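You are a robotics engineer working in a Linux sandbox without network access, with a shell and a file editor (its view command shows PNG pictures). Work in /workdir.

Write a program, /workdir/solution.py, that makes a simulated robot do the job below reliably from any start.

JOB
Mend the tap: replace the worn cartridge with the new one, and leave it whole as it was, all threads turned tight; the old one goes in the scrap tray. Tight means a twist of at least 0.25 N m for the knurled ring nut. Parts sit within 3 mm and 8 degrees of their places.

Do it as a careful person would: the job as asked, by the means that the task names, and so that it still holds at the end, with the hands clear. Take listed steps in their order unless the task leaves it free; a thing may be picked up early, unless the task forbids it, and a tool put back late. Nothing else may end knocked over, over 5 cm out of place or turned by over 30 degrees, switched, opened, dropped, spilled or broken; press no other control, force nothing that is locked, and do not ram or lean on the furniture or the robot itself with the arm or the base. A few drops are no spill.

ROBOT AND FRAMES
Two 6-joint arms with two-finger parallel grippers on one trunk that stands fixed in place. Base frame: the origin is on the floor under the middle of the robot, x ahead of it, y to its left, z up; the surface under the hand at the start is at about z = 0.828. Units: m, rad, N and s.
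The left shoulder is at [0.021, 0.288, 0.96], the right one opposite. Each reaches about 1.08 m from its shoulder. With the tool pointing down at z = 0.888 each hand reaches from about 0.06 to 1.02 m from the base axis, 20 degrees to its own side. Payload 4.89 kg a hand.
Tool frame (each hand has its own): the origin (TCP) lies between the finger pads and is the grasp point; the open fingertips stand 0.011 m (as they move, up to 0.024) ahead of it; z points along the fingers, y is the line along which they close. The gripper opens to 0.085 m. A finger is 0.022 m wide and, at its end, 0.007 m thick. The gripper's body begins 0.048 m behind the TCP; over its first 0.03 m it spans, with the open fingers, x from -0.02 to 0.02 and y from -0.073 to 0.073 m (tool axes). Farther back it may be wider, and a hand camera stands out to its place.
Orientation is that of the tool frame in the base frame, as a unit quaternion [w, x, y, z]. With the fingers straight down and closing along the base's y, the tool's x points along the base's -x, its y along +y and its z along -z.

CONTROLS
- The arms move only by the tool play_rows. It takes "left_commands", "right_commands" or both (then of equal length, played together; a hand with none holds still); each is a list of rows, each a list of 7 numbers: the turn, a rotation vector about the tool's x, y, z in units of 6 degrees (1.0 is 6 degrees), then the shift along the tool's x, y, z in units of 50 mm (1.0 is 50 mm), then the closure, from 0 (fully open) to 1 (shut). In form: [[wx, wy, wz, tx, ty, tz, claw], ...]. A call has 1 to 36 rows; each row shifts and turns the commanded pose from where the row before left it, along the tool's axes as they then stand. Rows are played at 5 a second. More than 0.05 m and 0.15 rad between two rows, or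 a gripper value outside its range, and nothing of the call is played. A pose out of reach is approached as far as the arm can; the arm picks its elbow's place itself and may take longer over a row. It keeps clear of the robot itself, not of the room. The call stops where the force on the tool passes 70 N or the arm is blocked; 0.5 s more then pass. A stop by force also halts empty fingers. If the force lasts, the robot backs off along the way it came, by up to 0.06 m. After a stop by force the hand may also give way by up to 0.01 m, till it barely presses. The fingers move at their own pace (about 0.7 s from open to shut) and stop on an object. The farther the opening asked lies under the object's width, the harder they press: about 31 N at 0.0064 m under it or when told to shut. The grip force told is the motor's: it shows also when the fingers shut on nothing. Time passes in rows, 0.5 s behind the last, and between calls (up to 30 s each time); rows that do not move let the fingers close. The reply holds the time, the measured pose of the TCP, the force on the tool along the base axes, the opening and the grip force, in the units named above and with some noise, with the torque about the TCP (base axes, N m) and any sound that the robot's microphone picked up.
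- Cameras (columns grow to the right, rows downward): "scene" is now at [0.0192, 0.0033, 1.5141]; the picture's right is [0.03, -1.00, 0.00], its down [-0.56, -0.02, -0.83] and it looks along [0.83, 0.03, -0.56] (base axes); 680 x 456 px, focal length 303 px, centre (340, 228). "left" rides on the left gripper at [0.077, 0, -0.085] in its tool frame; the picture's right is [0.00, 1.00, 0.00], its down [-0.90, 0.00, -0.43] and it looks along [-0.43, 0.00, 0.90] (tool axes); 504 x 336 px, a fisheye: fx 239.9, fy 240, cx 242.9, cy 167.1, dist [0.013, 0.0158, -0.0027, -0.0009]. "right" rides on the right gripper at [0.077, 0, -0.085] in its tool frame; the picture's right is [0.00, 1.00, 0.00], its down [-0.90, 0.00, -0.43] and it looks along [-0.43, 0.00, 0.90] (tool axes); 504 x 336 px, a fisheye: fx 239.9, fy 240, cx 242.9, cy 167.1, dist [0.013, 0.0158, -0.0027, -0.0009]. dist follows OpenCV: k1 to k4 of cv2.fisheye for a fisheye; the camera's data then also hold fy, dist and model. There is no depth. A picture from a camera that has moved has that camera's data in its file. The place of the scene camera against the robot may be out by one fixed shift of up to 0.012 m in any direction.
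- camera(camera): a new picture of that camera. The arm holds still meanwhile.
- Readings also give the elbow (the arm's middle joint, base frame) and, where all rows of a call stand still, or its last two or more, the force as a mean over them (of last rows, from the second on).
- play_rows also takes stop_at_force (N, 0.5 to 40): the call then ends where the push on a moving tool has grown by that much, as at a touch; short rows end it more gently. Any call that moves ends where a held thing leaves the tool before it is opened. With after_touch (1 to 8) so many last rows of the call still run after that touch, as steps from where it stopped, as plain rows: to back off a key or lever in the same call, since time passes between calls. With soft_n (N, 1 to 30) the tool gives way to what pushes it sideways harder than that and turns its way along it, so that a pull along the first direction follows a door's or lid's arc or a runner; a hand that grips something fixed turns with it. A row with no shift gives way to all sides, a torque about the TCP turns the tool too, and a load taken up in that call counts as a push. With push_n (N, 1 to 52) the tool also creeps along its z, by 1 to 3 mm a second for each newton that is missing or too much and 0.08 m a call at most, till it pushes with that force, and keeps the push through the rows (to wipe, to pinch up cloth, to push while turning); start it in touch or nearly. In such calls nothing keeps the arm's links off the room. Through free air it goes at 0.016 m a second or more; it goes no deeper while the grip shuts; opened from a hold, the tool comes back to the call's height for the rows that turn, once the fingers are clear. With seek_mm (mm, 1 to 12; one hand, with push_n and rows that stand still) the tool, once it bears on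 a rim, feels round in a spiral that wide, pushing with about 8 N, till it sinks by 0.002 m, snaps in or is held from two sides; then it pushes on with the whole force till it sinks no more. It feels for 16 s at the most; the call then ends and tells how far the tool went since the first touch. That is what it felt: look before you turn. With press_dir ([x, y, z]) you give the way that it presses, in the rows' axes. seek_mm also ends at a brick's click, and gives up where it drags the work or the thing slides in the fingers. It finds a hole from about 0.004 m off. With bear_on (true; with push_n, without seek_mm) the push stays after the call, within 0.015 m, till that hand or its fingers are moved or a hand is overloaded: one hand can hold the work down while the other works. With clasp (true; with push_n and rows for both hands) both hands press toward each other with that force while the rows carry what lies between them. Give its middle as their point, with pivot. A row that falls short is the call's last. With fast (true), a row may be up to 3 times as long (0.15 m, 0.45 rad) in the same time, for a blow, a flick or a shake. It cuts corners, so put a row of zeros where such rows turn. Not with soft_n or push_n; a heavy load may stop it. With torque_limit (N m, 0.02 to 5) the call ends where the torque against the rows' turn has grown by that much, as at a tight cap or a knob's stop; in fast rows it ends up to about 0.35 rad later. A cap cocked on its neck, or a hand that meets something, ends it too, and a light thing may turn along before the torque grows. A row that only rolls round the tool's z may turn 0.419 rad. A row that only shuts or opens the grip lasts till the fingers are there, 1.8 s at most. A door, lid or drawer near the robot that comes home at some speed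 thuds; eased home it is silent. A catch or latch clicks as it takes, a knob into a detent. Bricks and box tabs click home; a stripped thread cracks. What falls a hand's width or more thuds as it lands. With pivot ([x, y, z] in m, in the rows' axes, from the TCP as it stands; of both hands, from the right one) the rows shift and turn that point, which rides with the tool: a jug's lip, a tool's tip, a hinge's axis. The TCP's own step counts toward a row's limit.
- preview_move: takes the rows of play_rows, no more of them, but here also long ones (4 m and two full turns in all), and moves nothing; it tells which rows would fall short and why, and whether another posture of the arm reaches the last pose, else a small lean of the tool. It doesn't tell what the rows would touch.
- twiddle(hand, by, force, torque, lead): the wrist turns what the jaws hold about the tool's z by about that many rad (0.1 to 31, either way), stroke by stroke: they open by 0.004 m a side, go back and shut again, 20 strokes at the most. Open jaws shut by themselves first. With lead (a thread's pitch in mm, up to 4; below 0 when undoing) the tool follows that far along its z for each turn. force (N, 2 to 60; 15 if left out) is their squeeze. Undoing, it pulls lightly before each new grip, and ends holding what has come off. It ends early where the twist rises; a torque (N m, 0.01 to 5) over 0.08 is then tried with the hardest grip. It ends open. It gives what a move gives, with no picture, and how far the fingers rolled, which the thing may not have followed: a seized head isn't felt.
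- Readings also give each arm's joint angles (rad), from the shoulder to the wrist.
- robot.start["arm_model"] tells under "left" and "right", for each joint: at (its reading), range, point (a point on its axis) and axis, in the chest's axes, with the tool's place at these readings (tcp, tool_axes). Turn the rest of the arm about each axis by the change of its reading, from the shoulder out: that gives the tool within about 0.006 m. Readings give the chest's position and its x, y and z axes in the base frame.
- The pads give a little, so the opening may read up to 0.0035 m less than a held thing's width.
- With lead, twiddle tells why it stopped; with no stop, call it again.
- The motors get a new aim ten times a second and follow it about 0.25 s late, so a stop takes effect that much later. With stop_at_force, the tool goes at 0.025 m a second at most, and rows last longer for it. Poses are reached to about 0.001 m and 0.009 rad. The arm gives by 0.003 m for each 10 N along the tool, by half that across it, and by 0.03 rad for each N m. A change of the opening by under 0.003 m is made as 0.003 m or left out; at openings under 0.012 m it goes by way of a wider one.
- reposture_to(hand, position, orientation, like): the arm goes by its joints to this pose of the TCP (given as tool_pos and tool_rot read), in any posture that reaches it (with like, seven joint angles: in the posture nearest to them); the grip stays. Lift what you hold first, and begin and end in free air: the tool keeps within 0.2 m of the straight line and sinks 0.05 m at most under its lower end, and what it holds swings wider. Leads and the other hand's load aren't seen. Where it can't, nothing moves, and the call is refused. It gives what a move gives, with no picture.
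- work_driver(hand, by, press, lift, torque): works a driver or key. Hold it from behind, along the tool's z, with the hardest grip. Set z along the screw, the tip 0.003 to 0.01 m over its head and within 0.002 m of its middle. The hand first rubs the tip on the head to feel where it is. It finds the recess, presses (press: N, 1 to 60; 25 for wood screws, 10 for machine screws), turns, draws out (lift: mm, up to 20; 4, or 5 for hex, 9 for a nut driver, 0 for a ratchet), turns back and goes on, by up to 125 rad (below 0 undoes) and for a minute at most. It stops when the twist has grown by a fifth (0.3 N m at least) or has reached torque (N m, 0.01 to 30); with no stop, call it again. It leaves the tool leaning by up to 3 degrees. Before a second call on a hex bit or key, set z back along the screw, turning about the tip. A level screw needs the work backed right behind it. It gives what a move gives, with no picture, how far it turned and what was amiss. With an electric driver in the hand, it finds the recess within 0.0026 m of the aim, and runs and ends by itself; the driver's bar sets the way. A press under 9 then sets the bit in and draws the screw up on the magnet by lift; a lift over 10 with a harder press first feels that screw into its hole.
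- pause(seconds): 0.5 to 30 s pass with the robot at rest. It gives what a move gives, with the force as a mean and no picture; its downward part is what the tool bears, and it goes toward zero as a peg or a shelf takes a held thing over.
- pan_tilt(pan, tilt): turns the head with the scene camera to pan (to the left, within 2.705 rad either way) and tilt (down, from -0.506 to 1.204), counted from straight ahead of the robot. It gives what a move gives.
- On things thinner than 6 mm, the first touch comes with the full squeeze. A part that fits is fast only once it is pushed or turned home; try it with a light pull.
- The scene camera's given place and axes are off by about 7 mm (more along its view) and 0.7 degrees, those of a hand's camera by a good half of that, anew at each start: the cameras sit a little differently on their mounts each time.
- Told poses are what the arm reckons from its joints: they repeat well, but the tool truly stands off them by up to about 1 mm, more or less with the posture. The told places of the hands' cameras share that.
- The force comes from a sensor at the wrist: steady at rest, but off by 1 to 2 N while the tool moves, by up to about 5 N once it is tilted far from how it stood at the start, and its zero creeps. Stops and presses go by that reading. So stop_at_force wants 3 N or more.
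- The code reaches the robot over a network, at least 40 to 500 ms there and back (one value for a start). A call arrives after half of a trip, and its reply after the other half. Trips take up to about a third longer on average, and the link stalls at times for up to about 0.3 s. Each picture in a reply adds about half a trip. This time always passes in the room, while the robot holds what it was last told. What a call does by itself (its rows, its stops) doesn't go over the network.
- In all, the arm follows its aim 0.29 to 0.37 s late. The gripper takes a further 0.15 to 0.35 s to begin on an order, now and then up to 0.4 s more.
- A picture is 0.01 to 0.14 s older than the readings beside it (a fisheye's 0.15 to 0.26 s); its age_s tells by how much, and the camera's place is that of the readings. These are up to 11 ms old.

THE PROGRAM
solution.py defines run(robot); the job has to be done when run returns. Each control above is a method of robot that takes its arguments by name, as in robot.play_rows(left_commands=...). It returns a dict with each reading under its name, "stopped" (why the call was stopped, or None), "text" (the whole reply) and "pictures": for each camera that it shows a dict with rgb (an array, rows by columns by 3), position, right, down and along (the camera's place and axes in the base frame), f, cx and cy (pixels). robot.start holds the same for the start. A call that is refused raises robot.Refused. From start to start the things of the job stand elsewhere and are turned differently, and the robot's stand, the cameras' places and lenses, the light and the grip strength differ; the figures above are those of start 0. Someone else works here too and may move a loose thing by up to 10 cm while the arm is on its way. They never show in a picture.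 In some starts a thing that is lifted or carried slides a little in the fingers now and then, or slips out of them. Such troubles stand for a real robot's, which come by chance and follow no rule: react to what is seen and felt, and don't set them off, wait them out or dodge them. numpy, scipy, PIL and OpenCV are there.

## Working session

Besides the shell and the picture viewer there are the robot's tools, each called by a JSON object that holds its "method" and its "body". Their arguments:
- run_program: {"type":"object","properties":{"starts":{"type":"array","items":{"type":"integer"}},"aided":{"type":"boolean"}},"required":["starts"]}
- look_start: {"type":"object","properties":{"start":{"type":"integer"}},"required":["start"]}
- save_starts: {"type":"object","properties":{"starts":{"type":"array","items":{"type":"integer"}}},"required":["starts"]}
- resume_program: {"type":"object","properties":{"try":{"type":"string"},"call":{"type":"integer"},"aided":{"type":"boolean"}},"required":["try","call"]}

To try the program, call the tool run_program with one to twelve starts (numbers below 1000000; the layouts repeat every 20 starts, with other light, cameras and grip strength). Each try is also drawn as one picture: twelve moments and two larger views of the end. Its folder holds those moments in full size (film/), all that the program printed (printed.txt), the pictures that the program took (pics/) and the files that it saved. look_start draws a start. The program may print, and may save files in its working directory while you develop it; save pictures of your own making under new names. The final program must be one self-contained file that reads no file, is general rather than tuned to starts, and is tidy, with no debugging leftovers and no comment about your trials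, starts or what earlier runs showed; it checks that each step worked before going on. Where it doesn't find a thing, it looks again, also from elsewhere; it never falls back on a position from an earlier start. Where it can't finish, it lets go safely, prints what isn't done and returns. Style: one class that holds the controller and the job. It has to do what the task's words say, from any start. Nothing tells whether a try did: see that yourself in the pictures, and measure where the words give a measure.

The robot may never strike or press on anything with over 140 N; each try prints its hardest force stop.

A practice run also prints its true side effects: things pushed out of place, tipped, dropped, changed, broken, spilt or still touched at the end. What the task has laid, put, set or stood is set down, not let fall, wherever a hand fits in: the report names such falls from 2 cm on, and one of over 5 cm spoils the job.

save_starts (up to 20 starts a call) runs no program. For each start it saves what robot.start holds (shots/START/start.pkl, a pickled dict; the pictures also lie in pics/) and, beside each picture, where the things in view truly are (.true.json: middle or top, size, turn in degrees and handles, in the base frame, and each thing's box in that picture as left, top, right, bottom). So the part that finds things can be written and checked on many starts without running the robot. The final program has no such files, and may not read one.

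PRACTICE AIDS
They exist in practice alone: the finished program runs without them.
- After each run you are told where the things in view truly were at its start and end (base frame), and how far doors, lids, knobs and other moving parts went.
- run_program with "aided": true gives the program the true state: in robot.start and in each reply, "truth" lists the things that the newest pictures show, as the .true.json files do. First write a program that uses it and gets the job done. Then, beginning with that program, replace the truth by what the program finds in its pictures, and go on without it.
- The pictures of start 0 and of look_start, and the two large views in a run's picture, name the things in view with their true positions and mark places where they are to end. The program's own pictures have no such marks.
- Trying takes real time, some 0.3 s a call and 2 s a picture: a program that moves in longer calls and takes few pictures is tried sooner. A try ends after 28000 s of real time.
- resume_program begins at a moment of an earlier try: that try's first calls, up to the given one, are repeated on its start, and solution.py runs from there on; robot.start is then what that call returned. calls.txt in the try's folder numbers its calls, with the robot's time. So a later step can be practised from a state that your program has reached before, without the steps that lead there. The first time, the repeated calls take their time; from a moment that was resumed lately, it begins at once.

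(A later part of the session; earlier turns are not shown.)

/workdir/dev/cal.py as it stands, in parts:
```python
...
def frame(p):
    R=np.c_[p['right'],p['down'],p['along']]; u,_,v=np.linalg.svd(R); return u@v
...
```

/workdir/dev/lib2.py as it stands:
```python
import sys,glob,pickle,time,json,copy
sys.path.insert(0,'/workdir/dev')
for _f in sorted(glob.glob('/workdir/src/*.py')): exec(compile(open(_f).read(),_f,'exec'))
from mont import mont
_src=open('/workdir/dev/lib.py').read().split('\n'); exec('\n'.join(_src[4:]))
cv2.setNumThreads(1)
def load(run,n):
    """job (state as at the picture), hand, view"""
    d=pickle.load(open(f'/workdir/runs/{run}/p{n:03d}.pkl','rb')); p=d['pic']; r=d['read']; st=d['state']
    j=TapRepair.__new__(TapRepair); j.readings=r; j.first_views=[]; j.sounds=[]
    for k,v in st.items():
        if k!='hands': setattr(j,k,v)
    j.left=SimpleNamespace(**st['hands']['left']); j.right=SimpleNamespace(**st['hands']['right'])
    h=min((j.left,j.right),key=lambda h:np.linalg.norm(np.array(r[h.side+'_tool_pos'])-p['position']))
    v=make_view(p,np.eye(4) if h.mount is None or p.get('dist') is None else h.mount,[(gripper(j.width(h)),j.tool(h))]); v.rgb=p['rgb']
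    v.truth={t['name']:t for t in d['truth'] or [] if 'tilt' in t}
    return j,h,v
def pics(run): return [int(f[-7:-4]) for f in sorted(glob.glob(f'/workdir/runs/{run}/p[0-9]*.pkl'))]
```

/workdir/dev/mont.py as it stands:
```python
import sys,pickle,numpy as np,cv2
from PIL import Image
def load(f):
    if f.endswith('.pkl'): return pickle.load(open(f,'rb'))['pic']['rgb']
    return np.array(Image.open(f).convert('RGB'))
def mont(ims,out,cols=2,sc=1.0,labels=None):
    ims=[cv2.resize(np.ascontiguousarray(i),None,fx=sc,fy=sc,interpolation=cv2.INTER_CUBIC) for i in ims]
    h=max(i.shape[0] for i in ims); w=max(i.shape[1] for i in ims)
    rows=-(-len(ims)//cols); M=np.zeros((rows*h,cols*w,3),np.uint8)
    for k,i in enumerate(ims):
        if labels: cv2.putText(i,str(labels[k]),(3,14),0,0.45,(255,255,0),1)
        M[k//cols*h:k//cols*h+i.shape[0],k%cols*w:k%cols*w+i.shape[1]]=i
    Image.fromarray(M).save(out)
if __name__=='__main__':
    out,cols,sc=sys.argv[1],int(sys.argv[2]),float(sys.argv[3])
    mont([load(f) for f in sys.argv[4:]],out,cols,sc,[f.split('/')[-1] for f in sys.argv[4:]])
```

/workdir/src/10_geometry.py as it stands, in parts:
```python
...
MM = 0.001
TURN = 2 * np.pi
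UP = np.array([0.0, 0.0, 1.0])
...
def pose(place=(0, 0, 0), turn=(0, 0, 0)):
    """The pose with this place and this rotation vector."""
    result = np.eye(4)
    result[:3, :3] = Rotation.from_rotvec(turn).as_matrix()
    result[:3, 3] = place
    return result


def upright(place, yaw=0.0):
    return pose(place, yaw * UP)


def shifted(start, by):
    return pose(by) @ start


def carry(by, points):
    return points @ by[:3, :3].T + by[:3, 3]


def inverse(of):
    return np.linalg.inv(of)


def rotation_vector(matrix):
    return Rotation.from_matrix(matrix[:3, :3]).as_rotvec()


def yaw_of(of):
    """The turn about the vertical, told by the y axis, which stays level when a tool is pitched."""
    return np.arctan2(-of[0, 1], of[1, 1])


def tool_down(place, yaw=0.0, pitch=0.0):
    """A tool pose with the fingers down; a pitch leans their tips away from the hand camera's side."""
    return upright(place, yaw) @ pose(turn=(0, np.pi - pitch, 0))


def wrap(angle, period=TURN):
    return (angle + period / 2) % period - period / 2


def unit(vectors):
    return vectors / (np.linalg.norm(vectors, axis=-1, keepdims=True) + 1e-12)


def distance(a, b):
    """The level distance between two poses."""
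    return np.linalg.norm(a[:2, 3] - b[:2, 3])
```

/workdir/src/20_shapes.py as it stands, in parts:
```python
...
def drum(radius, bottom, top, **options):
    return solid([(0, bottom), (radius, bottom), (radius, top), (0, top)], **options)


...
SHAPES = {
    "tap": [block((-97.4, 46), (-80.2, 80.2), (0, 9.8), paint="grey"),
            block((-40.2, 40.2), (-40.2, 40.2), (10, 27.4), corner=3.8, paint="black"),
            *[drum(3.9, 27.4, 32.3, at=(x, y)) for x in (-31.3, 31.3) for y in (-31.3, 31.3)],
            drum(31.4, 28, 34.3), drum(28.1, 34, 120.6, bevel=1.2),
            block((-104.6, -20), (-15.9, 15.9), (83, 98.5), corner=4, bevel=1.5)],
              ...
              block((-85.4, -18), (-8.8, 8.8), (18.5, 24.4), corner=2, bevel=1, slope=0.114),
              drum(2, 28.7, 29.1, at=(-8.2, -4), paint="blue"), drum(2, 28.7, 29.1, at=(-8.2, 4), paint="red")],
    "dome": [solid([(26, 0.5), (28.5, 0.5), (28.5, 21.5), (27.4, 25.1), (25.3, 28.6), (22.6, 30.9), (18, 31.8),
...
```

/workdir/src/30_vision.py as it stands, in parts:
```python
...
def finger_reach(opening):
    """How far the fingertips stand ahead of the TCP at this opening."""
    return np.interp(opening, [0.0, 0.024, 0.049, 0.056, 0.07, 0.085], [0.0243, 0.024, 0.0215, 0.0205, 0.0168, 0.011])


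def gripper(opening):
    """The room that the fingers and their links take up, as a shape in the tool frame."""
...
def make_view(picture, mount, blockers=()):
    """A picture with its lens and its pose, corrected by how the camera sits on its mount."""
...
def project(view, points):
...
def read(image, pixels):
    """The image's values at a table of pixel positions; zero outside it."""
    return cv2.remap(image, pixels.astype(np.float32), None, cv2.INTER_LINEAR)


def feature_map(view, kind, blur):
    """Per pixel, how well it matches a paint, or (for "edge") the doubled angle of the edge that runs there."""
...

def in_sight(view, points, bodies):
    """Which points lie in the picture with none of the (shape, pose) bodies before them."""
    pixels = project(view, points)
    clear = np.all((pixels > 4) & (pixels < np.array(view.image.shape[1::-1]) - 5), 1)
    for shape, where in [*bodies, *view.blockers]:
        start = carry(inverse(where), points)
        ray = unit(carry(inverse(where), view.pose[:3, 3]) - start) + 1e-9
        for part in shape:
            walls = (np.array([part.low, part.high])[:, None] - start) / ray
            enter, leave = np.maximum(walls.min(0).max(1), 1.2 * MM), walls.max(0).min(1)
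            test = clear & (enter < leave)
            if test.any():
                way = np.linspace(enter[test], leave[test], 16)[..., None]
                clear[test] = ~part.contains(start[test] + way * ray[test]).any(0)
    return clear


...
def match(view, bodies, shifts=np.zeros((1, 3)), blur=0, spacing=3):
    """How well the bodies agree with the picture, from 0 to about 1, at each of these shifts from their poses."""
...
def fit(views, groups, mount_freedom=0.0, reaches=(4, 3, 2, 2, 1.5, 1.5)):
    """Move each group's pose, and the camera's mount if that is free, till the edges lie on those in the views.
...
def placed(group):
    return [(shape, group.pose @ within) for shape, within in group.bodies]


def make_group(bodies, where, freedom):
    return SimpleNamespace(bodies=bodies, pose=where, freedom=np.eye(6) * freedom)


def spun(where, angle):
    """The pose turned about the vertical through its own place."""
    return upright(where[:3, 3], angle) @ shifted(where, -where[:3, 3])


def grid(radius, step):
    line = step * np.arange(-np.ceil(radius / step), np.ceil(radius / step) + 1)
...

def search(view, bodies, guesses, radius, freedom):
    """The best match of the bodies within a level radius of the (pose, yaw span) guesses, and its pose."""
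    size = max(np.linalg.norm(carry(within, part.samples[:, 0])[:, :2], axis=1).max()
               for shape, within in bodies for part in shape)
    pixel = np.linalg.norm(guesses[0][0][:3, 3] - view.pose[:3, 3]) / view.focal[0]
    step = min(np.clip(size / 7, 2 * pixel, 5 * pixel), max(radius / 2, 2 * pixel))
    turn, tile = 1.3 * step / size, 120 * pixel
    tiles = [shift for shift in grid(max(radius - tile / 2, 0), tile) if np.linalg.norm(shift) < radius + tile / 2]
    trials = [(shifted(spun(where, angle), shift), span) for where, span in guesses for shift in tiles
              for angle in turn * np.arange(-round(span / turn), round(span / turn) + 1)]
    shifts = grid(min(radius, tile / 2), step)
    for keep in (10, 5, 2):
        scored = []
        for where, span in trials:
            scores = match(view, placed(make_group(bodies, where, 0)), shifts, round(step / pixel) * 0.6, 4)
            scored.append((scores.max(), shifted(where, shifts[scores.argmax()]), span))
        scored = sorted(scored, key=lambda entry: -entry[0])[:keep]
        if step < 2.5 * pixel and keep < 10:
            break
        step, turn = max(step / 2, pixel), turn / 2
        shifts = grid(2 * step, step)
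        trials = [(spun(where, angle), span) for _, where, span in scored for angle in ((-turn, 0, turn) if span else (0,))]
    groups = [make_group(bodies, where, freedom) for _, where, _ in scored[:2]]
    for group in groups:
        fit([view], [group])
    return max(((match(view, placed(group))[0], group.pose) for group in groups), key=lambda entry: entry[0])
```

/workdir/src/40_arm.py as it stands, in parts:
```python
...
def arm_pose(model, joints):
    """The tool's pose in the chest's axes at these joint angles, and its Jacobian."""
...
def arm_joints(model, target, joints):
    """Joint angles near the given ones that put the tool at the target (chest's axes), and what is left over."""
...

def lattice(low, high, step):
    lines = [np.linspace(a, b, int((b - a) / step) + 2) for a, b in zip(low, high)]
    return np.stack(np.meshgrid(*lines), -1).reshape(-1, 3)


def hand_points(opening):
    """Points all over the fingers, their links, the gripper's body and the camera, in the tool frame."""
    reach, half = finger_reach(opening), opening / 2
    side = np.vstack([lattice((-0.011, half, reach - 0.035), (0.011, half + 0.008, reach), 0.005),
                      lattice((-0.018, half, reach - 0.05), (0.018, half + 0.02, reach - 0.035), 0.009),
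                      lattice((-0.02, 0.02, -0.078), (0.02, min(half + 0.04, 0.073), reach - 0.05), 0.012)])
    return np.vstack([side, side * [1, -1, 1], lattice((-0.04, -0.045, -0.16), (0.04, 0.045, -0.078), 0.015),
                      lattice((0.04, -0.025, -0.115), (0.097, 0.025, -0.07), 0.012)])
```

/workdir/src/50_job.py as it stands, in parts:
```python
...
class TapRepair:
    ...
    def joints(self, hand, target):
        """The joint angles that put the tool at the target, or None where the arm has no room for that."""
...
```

View /workdir/view/a.png

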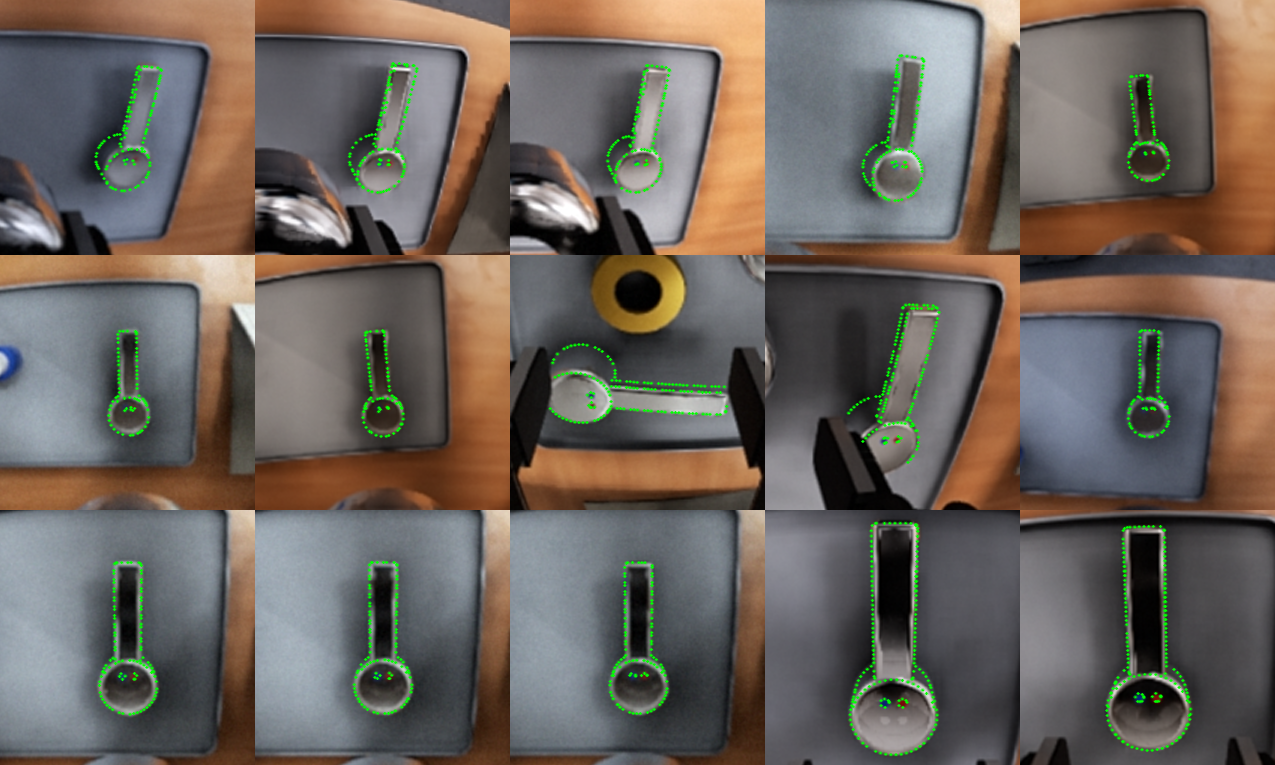

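```bash
cd /workdir && for s in 3 5 11 14 15; do echo == $s; grep -B1 'stop_a=3.5' runs/015_start$s/log.txt | grep -v '^--' | awk '{printf "%s | ", $0; if (NR%2==0) print ""}' | sed 's/  */ /g' | cut -c1-190; grep '= twist' runs/015_start$s/log.txt | awk '{printf "%s@%s ", $6, $9}'; echo; grep 'push_n=3' runs/015_start$s/log.txt | sed 's/  */ /g' | cut -c1-120 | tail -2; done
```

```text
== 3
 49 t 88 . l 1 stop_a=5 at [666.6 448. 870. ] F [-0.1 -0.1 -0.8] Tz 0.02 w41.6 | 50 t 90 . l 8 stop_a=3.5 at [666.7 448.1 857.3] F [0.3 0. 0.4] Tz 0.01 w41.6 the force on the tool changed by
 78 t131 . l 1 stop_a=5 at [668.3 370.8 867. ] F [ 0. 0.3 -0.3] Tz 0.02 w56.0 | 79 t133 . l 8 stop_a=3.5 at [668.4 370.8 854.9] F [ 0. 0.2 -0.1] Tz 0.02 w56.0 the force on the tool changed b
128 t264 . l 1 stop_a=5 at [551.8 371.5 873.4] F [1.3 0. 0.8] Tz 0.02 w49.2 | 129 t266 . l 8 stop_a=3.5 at [552.2 371.6 862.1] F [1.5 0.2 0.1] Tz 0.01 w49.2 the force on the tool changed by 
179 t344 . r 1 stop_a=5 at [ 653.4 -122.6 909.1] F [ 0.1 1.1 -1.7] Tz 0.0 w22.8 | 180 t346 . r 9 stop_a=3.5 at [ 653.6 -122.7 897.5] F [ 0.4 1.2 -0.5] Tz 0.0 w22.8 the force on the tool chan
0.02@-9.0 0.20@-10.0 0.14@-10.0 0.22@-11.0 0.19@-13.0 0.30@-15.0 0.40@-16.0 0.44@-18.0 0.48@-19.0 0.70@-20.0 
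239 t490 . l 36 push_n=3 torque=0.15 at [623.8 119.6 975.6] F [0.8 0.3 2.7] Tz 0.05 w49.6 
244 t508 . l 36 push_n=3 torque=0.15 at [624.2 119.5 974.2] F [0.8 0.6 1.3] Tz -0.18 w49.6 the torque grew by the amount
== 5
 49 t 86 . l 1 stop_a=5 at [621.1 335.1 867. ] F [-0.7 -0.3 -1.1] Tz 0.01 w41.6 | 50 t 88 . l 8 stop_a=3.5 at [620.6 335.3 855.2] F [-0.5 -0.7 0.7] Tz 0.02 w41.6 the force on the tool change
 76 t128 . l 2 stop_a=5 at [508.9 261.6 863.7] F [-0.1 -0.4 -0.3] Tz 0.0 w56.0 | 77 t130 . l 9 stop_a=3.5 at [509.6 261.7 856.7] F [-0.1 -0.2 0.4] Tz 0.01 w56.0 the force on the tool changed
121 t253 . l 1 stop_a=5 at [616.7 240.5 872.8] F [-0.3 0.4 1. ] Tz 0.01 w49.1 | 122 t255 . l 8 stop_a=3.5 at [617.5 239.9 852.9] F [-0.3 -0.4 0.4] Tz 0.02 w49.1 the force on the tool changed
170 t329 . r 1 stop_a=5 at [ 524.9 -237.9 907.3] F [-0.7 -0.3 0.1] Tz 0.01 w22.4 | 171 t331 . r 9 stop_a=3.5 at [ 525. -237.9 897.3] F [-0.2 1.1 0.9] Tz -0.04 w22.4 the force on the tool cha
-0.01@-8.0 0.14@-10.0 0.18@-11.0 0.27@-13.0 0.38@-15.0 0.42@-17.0 0.54@-18.0 
232 t470 . l 36 push_n=3 torque=0.15 at [629.1 -3.7 972.5] F [ 0.3 -2.9 4.1] Tz 0.03 w48.9 
238 t491 . l 36 push_n=3 torque=0.15 at [629.7 -3.3 972. ] F [ 1.6 -0.7 1. ] Tz -0.16 w48.9 the torque grew by the amoun
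== 11
 46 t 82 . l 1 stop_a=5 at [561.5 265.8 868. ] F [ 0.1 0.1 -0.4] Tz -0.02 w41.7 | 47 t 84 . l 8 stop_a=3.5 at [561.2 266.1 858.7] F [ 0.3 -0.2 1.1] Tz 0.02 w41.7 the force on the tool change
 73 t122 . l 1 stop_a=5 at [563.7 167.4 865.5] F [0. 0.1 0.4] Tz 0.02 w56.0 | 74 t124 . l 9 stop_a=3.5 at [564. 167.3 855.5] F [ 0.3 -0.5 1. ] Tz 0.01 w56.0 the force on the tool changed by 
125 t255 . l 1 stop_a=5 at [476. 218.8 868. ] F [-1.1 -0.8 0.8] Tz 0.08 w48.7 | 126 t257 . l 9 stop_a=3.5 at [476.4 218.4 863.2] F [-0.6 -1.3 2. ] Tz 0.05 w48.7 the force on the tool changed
176 t332 . r 2 stop_a=5 at [ 545.6 -291.6 902. ] F [ 0.5 -0.6 0. ] Tz 0.04 w22.7 | 177 t333 . r 8 stop_a=3.5 at [ 545.7 -292.3 896.6] F [ 0.1 -0.4 1.4] Tz 0.03 w22.7 the force on the tool ch
0.00@-13.0 0.28@-15.0 0.33@-17.0 0.47@-17.0 0.42@-17.0 0.32@-17.0 0.26@-18.0 0.13@-18.0 0.14@-18.0 0.50@-18.0 0.55@-19.0 0.61@-21.0 
264 t529 . l 36 push_n=3 torque=0.15 at [531.6 -69.2 973.7] F [ 3.5 -0.1 3. ] Tz 0.06 w49.6 
270 t548 . l 36 push_n=3 torque=0.15 at [531.9 -69.7 973.9] F [0.1 0.5 0.5] Tz -0.26 w48.7 the torque grew by the amount
== 14
 43 t 87 . l 1 stop_a=5 at [677.8 281.1 866.7] F [ 0. 0.1 -1. ] Tz 0.0 w41.7 | 44 t 89 . l 8 stop_a=3.5 at [678.1 281.2 854.6] F [-0.7 0.8 0.5] Tz 0.01 w41.7 the force on the tool changed by
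 70 t131 . l 2 stop_a=5 at [563.6 192.8 861.3] F [ 0.4 0.5 -0.2] Tz 0.01 w56.0 | 71 t133 . l 9 stop_a=3.5 at [563.4 192.8 853.9] F [0.4 0.4 0.9] Tz 0.02 w56.0 the force on the tool changed b
119 t268 . l 2 stop_a=5 at [640.1 230.5 866.3] F [-0.6 -0.1 -0.7] Tz 0.09 w48.7 | 120 t270 . l 9 stop_a=3.5 at [640. 230.5 861.5] F [-0.3 -1.3 0.3] Tz 0.08 w48.7 the force on the tool change
170 t351 . r 2 stop_a=5 at [ 590.4 -298.5 901.2] F [ 0.9 1.5 -0.8] Tz -0.03 w22.4 | 171 t352 . r 8 stop_a=3.5 at [ 590.7 -298.9 898.7] F [0.7 1.6 0.7] Tz -0.04 w22.4 the force on the tool ch
0.01@37.0 0.16@36.0 0.31@34.0 0.37@32.0 0.34@31.0 0.42@29.0 0.62@28.0 
241 t509 . l 36 push_n=3 torque=0.15 at [641.2 -50.5 973.8] F [-1.4 1.8 4.2] Tz 0.06 w49.3 
245 t527 . l 36 push_n=3 torque=0.15 at [640.7 -50.4 973. ] F [-2.1 0.7 2.6] Tz -0.19 w48.7 the torque grew by the amoun
== 15
 49 t 84 . l 1 stop_a=5 at [638.9 394.6 869.3] F [-0.2 -0.4 -0.7] Tz 0.01 w41.8 | 50 t 86 . l 8 stop_a=3.5 at [638.2 394.8 856.1] F [-0.5 -0.8 0.5] Tz -0.01 w41.8 the force on the tool chang
 77 t125 . l 1 stop_a=5 at [636.1 317.8 866.5] F [ 0.4 -0.3 0.1] Tz 0.02 w56.2 | 78 t127 . l 8 stop_a=3.5 at [636. 318.8 855.1] F [ 0.5 -0.6 0.8] Tz 0.0 w56.2 the force on the tool changed b
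129 t258 . l 2 stop_a=5 at [524.9 340.4 872.3] F [ 0.5 -0.9 0. ] Tz 0.0 w49.3 | 130 t260 . l 8 stop_a=3.5 at [525.9 340.7 854.4] F [ 0.4 -0.8 0.7] Tz 0.0 w49.3 the force on the tool changed 
180 t335 . r 2 stop_a=5 at [ 544.7 -195.1 901.9] F [-0.4 1.6 0.5] Tz -0.06 w22.7 | 181 t336 . r 8 stop_a=3.5 at [ 545.3 -194.9 896.8] F [0.5 0.9 1.6] Tz -0.02 w22.7 the force on the tool cha
-0.02@-25.0 0.38@-26.0 0.36@-27.0 0.32@-27.0 0.27@-27.0 0.17@-27.0 0.09@-27.0 0.40@-27.0 0.52@-28.0 0.63@-30.0 
244 t480 . l 36 push_n=3 torque=0.15 at [571.3 29.6 974.2] F [-5.3 -2.3 3.9] Tz 0.04 w49.7 
249 t498 . l 36 push_n=3 torque=0.15 at [572.1 29.2 973.6] F [ 0.8 -1.1 0.6] Tz -0.14 w49.0 the torque grew by the amoun
```

```bash
cd /workdir/dev && export OMP_NUM_THREADS=1 OPENBLAS_NUM_THREADS=1 && cat > u4.py <<'EOF'
from lib2 import *
j,h,v=load('015_start3',101) if 101 in pics('015_start3') else load('015_start3',pics('015_start3')[12])
m=j.left.model
for k in m: print(k,np.round(m[k],3).tolist())
print(j.right.model['range'])
for place in [(0.46,0.25,0.85),(0.55,0.3,0.85),(0.65,0.4,0.85)]:
  for pitch in (0,0.5,0.8,-0.5,-0.8,-1.05,-1.2):
    print(place,pitch,''.join('X' if j.joints(j.left,tool_down(place,np.radians(y),pitch)) is not None else '.' for y in range(-180,180,15)))
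  for roll in (1.0,-1.0):
    print(place,'roll',roll,''.join('X' if j.joints(j.left,tool_down(place,np.radians(y))@pose(turn=(roll,0,0))) is not None else '.' for y in range(-180,180,15)))
EOF
python u4.py
```

```text
at [-0.075, -0.086, 0.0, 1.416, 1.33, 1.571, -0.075]
range [[-2.967, 2.967], [-1.658, 1.955], [0.0, 0.0], [0.035, 2.862], [-1.152, 4.765], [-2.967, 2.967], [-3.054, 3.054]]
point [[0.06, 0.42, 0.0], [0.07, 0.282, 0.0], [0.07, 0.282, 0.0], [0.024, 0.41, 0.423], [0.404, 0.439, 0.517], [0.413, 0.312, 0.517], [0.513, 0.32, 0.417]]
axis [[0.0, 0.0, -1.0], [-0.075, 0.997, 0.0], [0.0, 0.0, 0.0], [-0.075, 0.997, 0.0], [0.075, -0.997, 0.0], [0.997, 0.075, 0.0], [-0.0, -0.0, 1.0]]Traceback (most recent call last):
  File "/workdir/dev/u4.py", line 4, in <module>
    for k in m: print(k,np.round(m[k],3).tolist())
                        ~~~~~~~~^^^^^^^^
    return _wrapfunc(a, 'round', decimals=decimals, out=out)
    return _wrapit(obj, method, *args, **kwds)
    result = getattr(arr, method)(*args, **kwds)
numpy._core._exceptions._UFuncOutputCastingError: Cannot cast ufunc 'multiply' output from dtype('float64') to dtype('bool') with casting rule 'same_kind'
```

```bash
cd /workdir/dev && export OMP_NUM_THREADS=1 OPENBLAS_NUM_THREADS=1 && sed -i 's/^for k in m: print.*/print({k:m[k] for k in m if k not in ("at","range","point","axis")})/' u4.py && python u4.py
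```

```text
{'slides': [False, False, False, False, False, False, False], 'tcp': [0.5129, 0.3195, 0.2748], 'tool_axes': [[-1.0, 0.0007, -0.0001], [0.0007, 1.0, 0.0001], [0.0001, 0.0001, -1.0]]}
[[-2.96706, 2.96706], [-1.65806, 1.95477], [0.0, 0.0], [0.03491, 2.86234], [-1.15192, 4.76475], [-2.96706, 2.96706], [-3.05433, 3.05433]]
(0.46, 0.25, 0.85) 0 .XXXXXXXXXXXXXXXXXXXXXXX
(0.46, 0.25, 0.85) 0.5 .XXXXXXXXXXXXXXXXXXXXXX.
(0.46, 0.25, 0.85) 0.8 .XXXXXXXX...XXXXXXXXXXX.
(0.46, 0.25, 0.85) -0.5 .XXXXXXXXXXXXXXXXXXXXXXX
(0.46, 0.25, 0.85) -0.8 .XXXXXXXXXXXXXXXXXXXX...
(0.46, 0.25, 0.85) -1.05 .XXXXXXXXXXXXXXXXXXX....
(0.46, 0.25, 0.85) -1.2 .XXXXXXXXXXXXXXXXXXX....
(0.46, 0.25, 0.85) roll 1.0 XXXXXXXXXXXXXX....XXXX.X
(0.46, 0.25, 0.85) roll -1.0 XX....XXXXXXXXXXXXXXXXXX
(0.55, 0.3, 0.85) 0 .XXXXXXXXXXXXXXXXXXXXXXX
(0.55, 0.3, 0.85) 0.5 .XXXXXXXXXXXXXXXXXXXXXXX
(0.55, 0.3, 0.85) 0.8 ..XXXXXXXXXXXXXXXXXXXXXX
(0.55, 0.3, 0.85) -0.5 .XXXXXXXXXXXXXXXXXXXXXXX
(0.55, 0.3, 0.85) -0.8 .XXXXXXXXXXXXXXXXXXXXXXX
(0.55, 0.3, 0.85) -1.05 .XXXXXXXXXXXXXXXXXXXXXXX
(0.55, 0.3, 0.85) -1.2 .XXXXXXXXXXXXXXXXXXXXXXX
(0.55, 0.3, 0.85) roll 1.0 XXXXXXXXXXXXXXXXXXXXXXXX
(0.55, 0.3, 0.85) roll -1.0 XX.XXXXXXXXXXXXXXXXXXXXX
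(0.65, 0.4, 0.85) 0 X.XXXXXXXXXXXXXXXXXXXXXX
(0.65, 0.4, 0.85) 0.5 X.XXXXXXXXXXXXXXXXXXXXXX
(0.65, 0.4, 0.85) 0.8 ..XXXXXXXXXXXXXXXXXXXXXX
(0.65, 0.4, 0.85) -0.5 X.XXXXXXXXXXXXXXXXXXXXXX
(0.65, 0.4, 0.85) -0.8 X.XXXXXXXXXXXXXXXXXXXXXX
(0.65, 0.4, 0.85) -1.05 X.XXXXXXXXXXXXXXXXXXXXXX
(0.65, 0.4, 0.85) -1.2 ..XXXXXXXXXXXXXXXXXXXXXX
(0.65, 0.4, 0.85) roll 1.0 XXXXXXXXXXXXXXXXXXXXXXXX
(0.65, 0.4, 0.85) roll -1.0 XX.XXXXXXXXXXXXXXXXXXXXX
```

```bash
cd /workdir && cp -r src /tmp/src_v1 && python - <<'EOF'
p='src/10_geometry.py'; s=open(p).read()
s=s.replace('''def carry(by''','''def spun(where, angle):
    """The pose turned about the vertical through its own place."""
    return upright(where[:3, 3], angle) @ shifted(where, -where[:3, 3])


def carry(by''')
s=s.replace('''def yaw_of(of)''','''def angle_between(a, b):
    return np.linalg.norm(rotation_vector(inverse(a) @ b))


def tilt_of(of):
    return np.arccos(np.clip(of[2, 2], -1, 1))


def yaw_of(of)''')
s=s.replace('''def wrap(''','''def tool_across(place, closing):
    """A tool pose that closes along this direction, with the fingers as far down as that allows."""
    along = unit(closing * closing[2] - UP)
    return pose(place, rotation_vector(np.c_[np.cross(closing, along), closing, along]))


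def wrap(''')
s+='''

def lattice(low, high, step):
    """Points that fill a box, at most a step apart."""
    lines = [np.linspace(a, b, int(np.ceil((b - a) / step)) + 1) for a, b in zip(low, high)]
    return np.stack(np.meshgrid(*lines), -1).reshape(-1, 3)


def grid(radius, step):
    """Level shifts, a step apart, that reach the radius on every side."""
    line = step * np.arange(-np.ceil(radius / step), np.ceil(radius / step) + 1)
    return np.array([[x, y, 0] for x in line for y in line])
'''
open(p,'w').write(s)

p='src/40_arm.py'; s=open(p).read()
a=s.index('def lattice'); b=s.index('def hand_points')
s=s[:a]+s[b:]
s=s.replace('"""Points all over the fingers, their links, the gripper\'s body and the camera, in the tool frame."""','"""Points all over the fingers, their links, the gripper\'s body, the camera and the wrist, in the tool frame."""')
s=s.replace('''lattice((0.04, -0.025, -0.115), (0.097, 0.025, -0.07), 0.012)])''','''lattice((0.04, -0.025, -0.115), (0.097, 0.025, -0.07), 0.012),
                      lattice((-0.06, -0.06, -0.31), (0.06, 0.06, -0.17), 0.02)])''')
open(p,'w').write(s)

p='src/20_shapes.py'; s=open(p).read()
s=s.replace('drum(2, 28.7, 29.1, at=(-8.2, -4), paint="blue"), drum(2, 28.7, 29.1, at=(-8.2, 4), paint="red")]','drum(2, 28.7, 29.1, at=(-8.2, -4)), drum(2, 28.7, 29.1, at=(-8.2, 4))]')
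s=s.replace('''
# Hue''','''HULLS = {name: np.vstack([part.samples[::5, 0] for part in shape]) for name, shape in SHAPES.items()}

# Hue''')
s+='''

def grounded(name, turned, place):
    """The pose in which a thing that is turned like this rests on a floor, with its middle over the place."""
    points = carry(turned, HULLS[name])
    return shifted(turned, place - np.r_[(points.min(0) + points.max(0))[:2] / 2, points[:, 2].min()])
'''
open(p,'w').write(s)

p='src/30_vision.py'; s=open(p).read()
a=s.index('def spun('); b=s.index('def search(')
s=s[:a]+s[b:]
s=s.replace('''def in_sight(''','''def blank(view, points):
    """Take the edges out of the piece of the picture that these points cover."""
    edges = feature_map(view, "edge", 0)
    border = cv2.convexHull(np.clip(project(view, points), -999, 1999).astype(np.int32))
    cv2.fillConvexPoly(edges, border, (0, 0))
    cv2.polylines(edges, [border], True, (0, 0), 5)
    view.maps = {("edge", 0): edges}


def in_sight(''')
s+='''

def locate(views, shape, trials, shifts):
    """The best match in all views of a shape that is free to lie anyhow near the trial poses, and its pose."""
    def agreement(where, *options):
        return np.mean([match(view, [(shape, where)], *options) for view in views], 0)

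    scored = []
    for where in trials:
        scores = agreement(where, shifts, 3, 6)
        scored.append((scores.max(), shifted(where, shifts[scores.argmax()])))
    groups = [make_group([(shape, np.eye(4))], where, [0.005] * 3 + [0.1] * 3)
              for _, where in sorted(scored, key=lambda entry: -entry[0])[:10]]
    for group in groups:
        fit(views, [group], reaches=(8, 6, 5, 4, 3, 2, 2, 1.5))
    return max(((agreement(group.pose)[0], group.pose) for group in groups), key=lambda entry: entry[0])
'''
open(p,'w').write(s)
EOF
cat > src/50_job.py <<'EOF'

# ---------------------------------------------------------------------------------------------- the job

BENCH = 0.828
TRAVEL = BENCH + 0.224      # a TCP height at which the hand and its load pass over the tap
OVERVIEW = BENCH + 0.31
WORKPLACE = pose((0.62, 0, BENCH))
FULL_OPENING = 0.085
FLOORS = {"tap": 0.01, "parts tray": 0.004, "scrap tray": 0.004}
ANY_TURN = np.array([0, 1, -1, 2, -2, 3, -3, 4, -4, 5, -5, 6]) * TURN / 12

# seat: the height of the part's foot over the tap's. rests: the most that it stays over its seat when put on right.
# width, grip: the opening that holds it upright, and the TCP's height over its foot then. keyed: the turns against it
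# at which it can be gripped, where its yaw matters. girth, waist: the opening that holds it lying, and how far from
# its foot. settles: the tilt at which it is let go when it has been lying.
PARTS = {
    "lever": SimpleNamespace(seat=0.153, rests=0.007, width=0.0415, grip=0.025, keyed=(0, np.pi),
                             girth=0.0415, waist=0.013, settles=0.52, tray="parts tray"),
    "dome": SimpleNamespace(seat=0.120, rests=0.008, width=0.056, grip=0.024, keyed=(),
                            girth=0.056, waist=0.012, settles=0.52, tray="parts tray"),
    "nut": SimpleNamespace(seat=0.125, rests=0.0075, width=0.049, grip=0.0235, keyed=(),
                           girth=0.049, waist=0.0085, settles=0.6, tray="parts tray"),
    "new cartridge": SimpleNamespace(seat=0.100, rests=0.0025, width=0.012, grip=0.0775, keyed=ANY_TURN[[0, 5, 6, 11]],
                                     girth=0.035, waist=0.02, settles=0.1, tray="parts tray"),
    "worn cartridge": SimpleNamespace(seat=0.100, rests=0.0025, width=0.023, grip=0.0655, keyed=(),
                                      girth=0.035, waist=0.02, settles=np.pi / 2, tray="scrap tray"),
}
THREAD_PITCH, THREAD_TURNS, STROKE = 0.0015, 3.1, 5.18
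TIGHT = 0.42                # N m, with a margin over what the job asks for

# How far a fit may move a pose: shifts along and turns about x, y and z.
ON_BENCH = np.array([0.02, 0.02, 0, 0, 0, 0.2])
ROUGHLY = np.array([0.02, 0.02, 0.008, 0, 0, 0.2])
IN_FINGERS = np.array([0.00005, 0.0002, 0.001, 0.002, 0.002, 0.01])
MOUNT = np.array([0.004, 0.004, 0.004, 0.007, 0.007, 0.007])
SEEN, CLEAR = 0.3, 0.5      # the least match that counts as seeing a thing, and one that leaves no doubt


class TapRepair:
    """Holds what is known about the hands and the things, and does the job. A failed check raises RuntimeError."""

    def __init__(self, robot):
        self.robot = robot
        self.readings = robot.start
        self.left, self.right = (
            SimpleNamespace(side=side, model=robot.start["arm_model"][side], opening=FULL_OPENING, mount=None,
                            holds=None, grip=None, width=None, stance=None, rest=tool_down((0.4, y, BENCH + 0.37)))
            for side, y in (("left", 0.42), ("right", -0.48)))
        self.places = {}                                            # poses of the things that stand by themselves
        self.stack = ["worn cartridge", "nut", "dome", "lever"]     # what is fitted to the tap
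        self.strayed = set()                                        # parts that have to be looked for
        self.engaged = THREAD_TURNS * TURN                          # how far the nut is turned onto its thread
        self.sounds = []
        self.setbacks = 0

    def run(self):
        steps = [("find the tap and the trays", self.survey),
                 ("take off the lever", lambda: self.put_away(self.left, "lever")),
                 ("take off the dome", lambda: self.put_away(self.left, "dome")),
                 ("take off the ring nut", lambda: self.put_away(self.left, "nut")),
                 ("put the worn cartridge in the scrap tray", self.scrap),
                 ("put in the new cartridge", self.put_in_cartridge),
                 ("screw the ring nut tight", self.screw_on),
                 ("press on the dome", lambda: self.press_on("dome")),
                 ("press on the lever", lambda: self.press_on("lever")),
                 ("check the scrap tray", self.check_scrap)]
        while steps and self.attempt(*steps[0]):
            steps.pop(0)
        for hand in (self.left, self.right):
            self.attempt(f"clear the {hand.side} hand", lambda: self.travel(hand, hand.rest))
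        print("Not done: " + "; ".join(text for text, _ in steps) if steps else "The tap is mended.")

    def attempt(self, text, step):
        """Do a step. Where one of its checks fails, free the hands and take it up again from how things then stand."""
        for self.setbacks in range(10):
            try:
                for hand in (self.left, self.right):
                    self.back_off(hand)
                    if hand.holds:
                        self.put_down(hand)
                step()
                return True
            except (RuntimeError, self.robot.Refused) as trouble:
                print(f"Trouble while trying to {text}: {trouble}")
        return False

    # ------------------------------------------------------------------------------------------ moving

    def tool(self, hand):
        w, x, y, z = self.readings[hand.side + "_tool_rot"]
        return pose(self.readings[hand.side + "_tool_pos"], Rotation.from_quat([x, y, z, w]).as_rotvec())

    def width(self, hand):
        return self.readings[hand.side + "_gripper_width"]

    def twist(self, hand):
        return self.readings[hand.side + "_ft_torque"][2]

    def chest(self):
        return pose(self.readings["chest position"], rotation_vector(np.transpose(self.readings["chest axes"])))

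    def joints(self, hand, target):
        """The joint angles that put the tool at the target, or None where the arm has no room for that."""
        joints, error = arm_joints(hand.model, inverse(self.chest()) @ target, hand.model["at"])
        joints[6] = wrap(joints[6])
        low, high = np.transpose(hand.model["range"])
        margin = np.array([0.05, 0.05, 0, 0.15, 0.05, 0.05, 0.04])
        free = np.all((joints >= low + margin) & (joints <= high - margin)) and np.sin(joints[5]) > 0.2
        return joints if free and error < 1e-3 else None

    def within_reach(self, hand, target):
        """The target, drawn toward the shoulder and turned off the wrist's stop as far as need be."""
        inward = unit((carry(self.chest(), np.array(hand.model["point"][0])) - target[:3, 3]) * [1, 1, 0])
        for pull in np.linspace(0, 0.7, 15) ** 2:
            for turn in (0, 0.3):
                if self.joints(hand, spun(shifted(target, pull * inward), turn)) is not None:
                    return spun(shifted(target, pull * inward), turn)
        raise RuntimeError(f"the {hand.side} hand cannot get near its aim")

    def over(self, hand, where, height, yaw=0.0, pitch=0.0):
        return self.within_reach(hand, tool_down((*where[:2, 3], height), yaw, pitch))

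    def raised(self, hand, target, height=TRAVEL):
        return self.within_reach(hand, shifted(target, max(height - target[2, 3], 0) * UP))

    def wrist_middle(self, hand):
        """The tool yaw over the tap at which the wrist is in the middle of its range."""
        tool = self.over(hand, self.places["tap"], TRAVEL)
        return yaw_of(tool) - self.joints(hand, tool)[6] * np.sign(hand.model["axis"][6][2])

    def play(self, hand, rows, **options):
        """Play rows of (turn, shift) at the hand's opening. Returns why they were stopped, if they were."""
        claw = 1 - hand.opening / FULL_OPENING
        rows = [[*map(float, row / np.repeat([np.radians(6), 0.05], 3)), float(claw)] for row in rows]
        for first in range(0, len(rows), 36):
            self.readings = self.robot.play_rows(**{hand.side + "_commands": rows[first:first + 36]}, **options)
            self.sounds.append(str(self.readings.get("heard")))
            if hand.holds and self.width(hand) < max(hand.width - 0.005, 0.002):
                self.note_slip(hand)
            if self.readings["stopped"]:
                break
        return self.readings["stopped"]

    def note_slip(self, hand):
        """The fingers have closed further: the part is gone, or they have caught it higher up."""
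        self.readings = self.robot.pause(seconds=2)
        if self.width(hand) < 0.002:
            raise RuntimeError(f"the {self.let_go(hand)} slipped out of the fingers")
        hand.width = self.width(hand)
        hand.grip = inverse(self.tool(hand)) @ shifted(self.tool(hand) @ hand.grip, -0.015 * UP)
        raise RuntimeError(f"the {hand.holds} slid in the fingers")

    def wait(self, hand, rows=2, **options):
        return self.play(hand, np.zeros((rows, 6)), **options)

    def set_opening(self, hand, opening):
        hand.opening = min(opening, FULL_OPENING)
        self.wait(hand, 1)

    def move(self, hand, target, speed=0.2, **options):
        """Go straight to the target, turning the way that the wrist allows. Returns the reason of a stop."""
        start, chest = self.tool(hand), self.chest()
        first, _ = arm_joints(hand.model, inverse(chest) @ start, self.readings[hand.side + "_joint angles"])
        last = self.joints(hand, target)
        way, turn = target[:3, 3] - start[:3, 3], rotation_vector(inverse(start) @ target)
        short = np.linalg.norm(way) < 0.08 and np.linalg.norm(turn) < 0.04
        if last is None and not short:
            raise RuntimeError(f"the {hand.side} hand cannot reach its aim")

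        def turned(part):
            return start @ pose(turn=part * turn) if short else chest @ arm_pose(
                hand.model, first + part * (last - first))[0]

        rate = 12 * max(angle_between(turned(part), turned(part + 1 / 12)) for part in np.arange(12) / 12)
        count = int(max(np.linalg.norm(way) / (speed / 5), rate / 0.145)) + 1
        rows, aim = [], start
        for part in np.arange(1, count + 1) / count:
            ahead = turned(part)
            ahead[:3, 3] = start[:3, 3] + part * way
            if np.linalg.norm(ahead[:3, 3] - aim[:3, 3]) < 0.12 * MM:   # the arm ignores shorter shifts
                ahead[:3, 3] = aim[:3, 3]
            step = inverse(aim) @ ahead
            rows.append(np.r_[rotation_vector(step), step[:3, 3]])
            aim = ahead
        return self.play(hand, rows, **options)

    def go(self, hand, target, within=0.004, **options):
        """Move to the target through free air, and see that the tool got there."""
        options.setdefault("speed", 0.1 if hand.holds else 0.2)
        for _ in range(3):
            stopped = self.move(hand, target, **options)
            off = max(np.linalg.norm(target[:3, 3] - self.tool(hand)[:3, 3]),
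                      0.08 * angle_between(target, self.tool(hand)))
            if off < within or (stopped and "stop_at_force" not in options):
                break
        if off > 0.005:
            raise RuntimeError(f"the {hand.side} hand fell short of its aim")

    def touch(self, hand, depth, force):
        """Lower the tool slowly by up to this depth. Tells whether it met this force on the way."""
        return bool(self.move(hand, shifted(self.tool(hand), -depth * UP), speed=0.012, stop_at_force=force))

    def travel(self, hand, target):
        """Go to the target over the top of everything, with the other hand out of the way."""
        other = self.right if hand is self.left else self.left
        if distance(self.tool(other), other.rest) > 0.02:
            self.go(other, self.raised(other, self.tool(other), other.rest[2, 3] - 0.1))
            self.go(other, other.rest)
        start = self.tool(hand)
        if distance(start, target) > 0.025 or angle_between(start, target) > 0.3:
            for waypoint in (start, target):
                if waypoint[2, 3] < TRAVEL - 0.004:
                    self.go(hand, self.raised(hand, waypoint))
        self.go(hand, target)

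    def back_off(self, hand):
        """Free the hand of whatever it was doing: up from the work, with its load if that comes along."""
        if not hand.holds and hand.opening == 0:
            self.set_opening(hand, self.width(hand) + 0.016)
        rise = min(TRAVEL - 0.01 - self.tool(hand)[2, 3], 0.055)
        if rise > 0.005 and self.move(hand, shifted(self.tool(hand), rise * UP), stop_at_force=18) and hand.holds:
            self.release(hand)
            self.back_off(hand)

    # ------------------------------------------------------------------------------------------ looking

    def bodies(self, name):
        if name != "tap":
            return [(SHAPES[name], np.eye(4))]
        return [(SHAPES["tap"], np.eye(4)), (SHAPES["socket"], pose(0.12 * UP)),
                *[(SHAPES[part], pose(PARTS[part].seat * UP)) for part in self.stack]]

    def tap_bodies(self):
        return placed(make_group(self.bodies("tap"), self.places["tap"], 0))

    def seat(self, name):
        return self.places["tap"] @ pose(PARTS[name].seat * UP)

    def place_of(self, name):
        return self.seat(name) if name in self.stack else self.places[name]

    def standing(self, but):
        """The parts that are known to stand by themselves, but for one."""
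        return [name for name in PARTS if name in self.places and name not in self.strayed and name != but]

    def floor_under(self, where, margin=0.0):
        """The tray or stand that is under a pose by this margin, if any, and the point under it on what is there."""
        for name in (name for name in FLOORS if name in self.places):
            local, base = carry(inverse(self.places[name]), where[:3, 3])[:2], SHAPES[name][0]
            if np.all((local > base.low[:2] + margin) & (local < base.high[:2] - margin)):
                return name, np.r_[where[:2, 3], BENCH + FLOORS[name]]
        return None, np.r_[where[:2, 3], BENCH]

    def look(self, hand):
        """A view from the hand's camera. How the hand holds its load is measured anew in it."""
        self.wait(hand)
        picture = self.robot.camera(camera=hand.side)["pictures"][hand.side]
        view = make_view(picture, np.eye(4) if hand.mount is None else hand.mount,
                         [(gripper(self.width(hand)), self.tool(hand))])
        if hand.holds:
            self.measure_grip(hand, view)
            view.blockers.append((SHAPES[hand.holds], self.tool(hand) @ hand.grip))
        return view

    def measure_grip(self, hand, view):
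        """Fit the held part to the view; it may have sunk between the pads, and the lever may have swung there."""
        tool, shape = self.tool(hand), SHAPES[hand.holds]
        held, pinch, slides = tool @ hand.grip, tool @ pose((0, 0, 0.015)), np.outer(np.arange(-1, 10) * -0.0015, UP)
        trials = [(0.1, held)]
        for swing in (0, -0.1, 0.1) if hand.holds == "lever" else (0,):
            where = pinch @ pose(turn=(0, swing, 0)) @ inverse(pinch) @ held
            trials.append((0, shifted(where, slides[match(view, [(shape, where)], slides, 1.2).argmax()])))
        results = []
        for bonus, where in trials:
            freedom = np.kron(np.eye(2), tool[:3, :3])
            freedom[:3, 3:] = np.cross(tool[:3, :3].T, where[:3, 3] - pinch[:3, 3]).T
            group = make_group(self.bodies(hand.holds), where, 0)
            group.freedom = freedom * IN_FINGERS
            if not len(PARTS[hand.holds].keyed):
                group.freedom[3:] -= np.outer(where[:3, 2], where[:3, 2] @ group.freedom[3:])
            fit([view], [group])
            results.append((match(view, placed(group))[0] + bonus, group.pose))
        score, where = max(results, key=lambda entry: entry[0])
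        if score > SEEN:
            hand.grip = inverse(tool) @ where

    def measure(self, view, name, freedom=ON_BENCH, radius=0.012):
        """Fit a thing to the view where it is thought to be, or else near by. Tells whether it is there."""
        keyed = name not in PARTS or len(PARTS[name].keyed) > 0
        bodies, freedom = self.bodies(name), freedom * [1, 1, 1, 1, 1, keyed]
        score, where = search(view, bodies, [(self.places[name], 0.1 * keyed)], radius, freedom)
        if score < CLEAR:
            further, there = search(view, bodies, [(self.places[name], 0.6 * keyed)], 0.11, freedom)
            if further > score + 0.1 and all(distance(there, self.places[part]) > 0.03 for part in self.standing(name)):
                score, where = further, there
        if name == "new cartridge" and score > 0.7 * SEEN:
            where = self.turn_to_lug(view, where)
            score = match(view, [(SHAPES[name], where)])[0]
        if score > SEEN:
            self.places[name] = where
        return score > SEEN

    def turn_to_lug(self, view, where):
        """The cartridge's pose turned to where its red lug shows, or turned well on where none shows."""
        shape = SHAPES["new cartridge"]
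        turns = [where @ upright((0, 0, 0), angle) for angle in np.arange(90) * TURN / 90]
        spots = np.array([carry(turned, shape[-1].cloud) for turned in turns])
        red = read(feature_map(view, "red", 0.7), project(view, spots)).mean(1)
        if red.max() < 0.3:
            return turns[35]
        group = make_group([(shape, np.eye(4))], turns[red.argmax()], ON_BENCH)
        fit([view], [group])
        return group.pose

    def spot(self, view, name, around, radius):
        """Search a view for the tap or a tray. Tells whether it is there."""
        guess = pose((*around[:2, 3], BENCH)), np.pi if name == "tap" else np.pi / 2
        score, where = search(view, self.bodies(name), [guess], radius, ROUGHLY)
        if score > 0.85 * SEEN:
            self.places[name] = shifted(where, (BENCH - where[2, 3]) * UP)
        return score > 0.85 * SEEN

    def sighting(self, view, name, around, ruled_out):
        """Where in a view a part most likely stands or lies, leaving out what is known to be something else."""
        view.blockers += self.tap_bodies()
        for part in self.standing(name):
            if match(view, [(SHAPES[part], self.places[part])], blur=1.2)[0] > 0.7 * SEEN:
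                blank(view, carry(self.places[part], HULLS[part]))
        for where in ruled_out:
            blank(view, carry(where, HULLS[name]))
        side, floor = (1.44 if name == "lever" else np.pi / 2), np.r_[around[:2, 3], BENCH + 0.004]
        stances = [(pose(), np.pi * (name == "lever")), (pose(turn=(np.pi / 2, 0, 0)) @ upright(floor, side), np.pi)]
        if name == "lever":
            stances.append((pose(turn=(-np.pi / 2, 0, 0)) @ upright(floor, -side), np.pi))
        if "cartridge" not in name:
            stances.append((pose(turn=(np.pi, 0, 0)), stances[0][1]))
        return max((search(view, self.bodies(name), [(grounded(name, turned, floor), span)], 0.15, ROUGHLY)
                    for turned, span in stances), key=lambda entry: entry[0])

    def inspect(self, hand, name, where):
        """Look at a place from three sides. Tells whether the part is there, and notes how it stands or lies."""
        points = carry(where, HULLS[name])
        middle = pose((points.min(0) + points.max(0)) / 2)
        self.set_opening(hand, FULL_OPENING)
        views, obstacles = [], self.obstacles(name)
        for side in (-2.1, 0, 2.1):
            tools = [tool_down(middle[:3, 3], side + turn + 0.5 * self.setbacks, 0.3) @ pose((0, 0, -back))
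                     for back in (0.085, 0.13, 0.2) for turn in ANY_TURN[:3]]
            self.travel(hand, self.choose(hand, tools, FULL_OPENING, obstacles, 0.025))
            views.append(self.look(hand))
            views[-1].blockers += self.tap_bodies() + [(SHAPES[part], self.places[part]) for part in self.standing(name)]
        on_tap = distance(middle, self.places["tap"]) < 0.05 and middle[2, 3] > BENCH + 0.09
        floor = self.seat(name)[:3, 3] if on_tap else self.floor_under(middle)[1]
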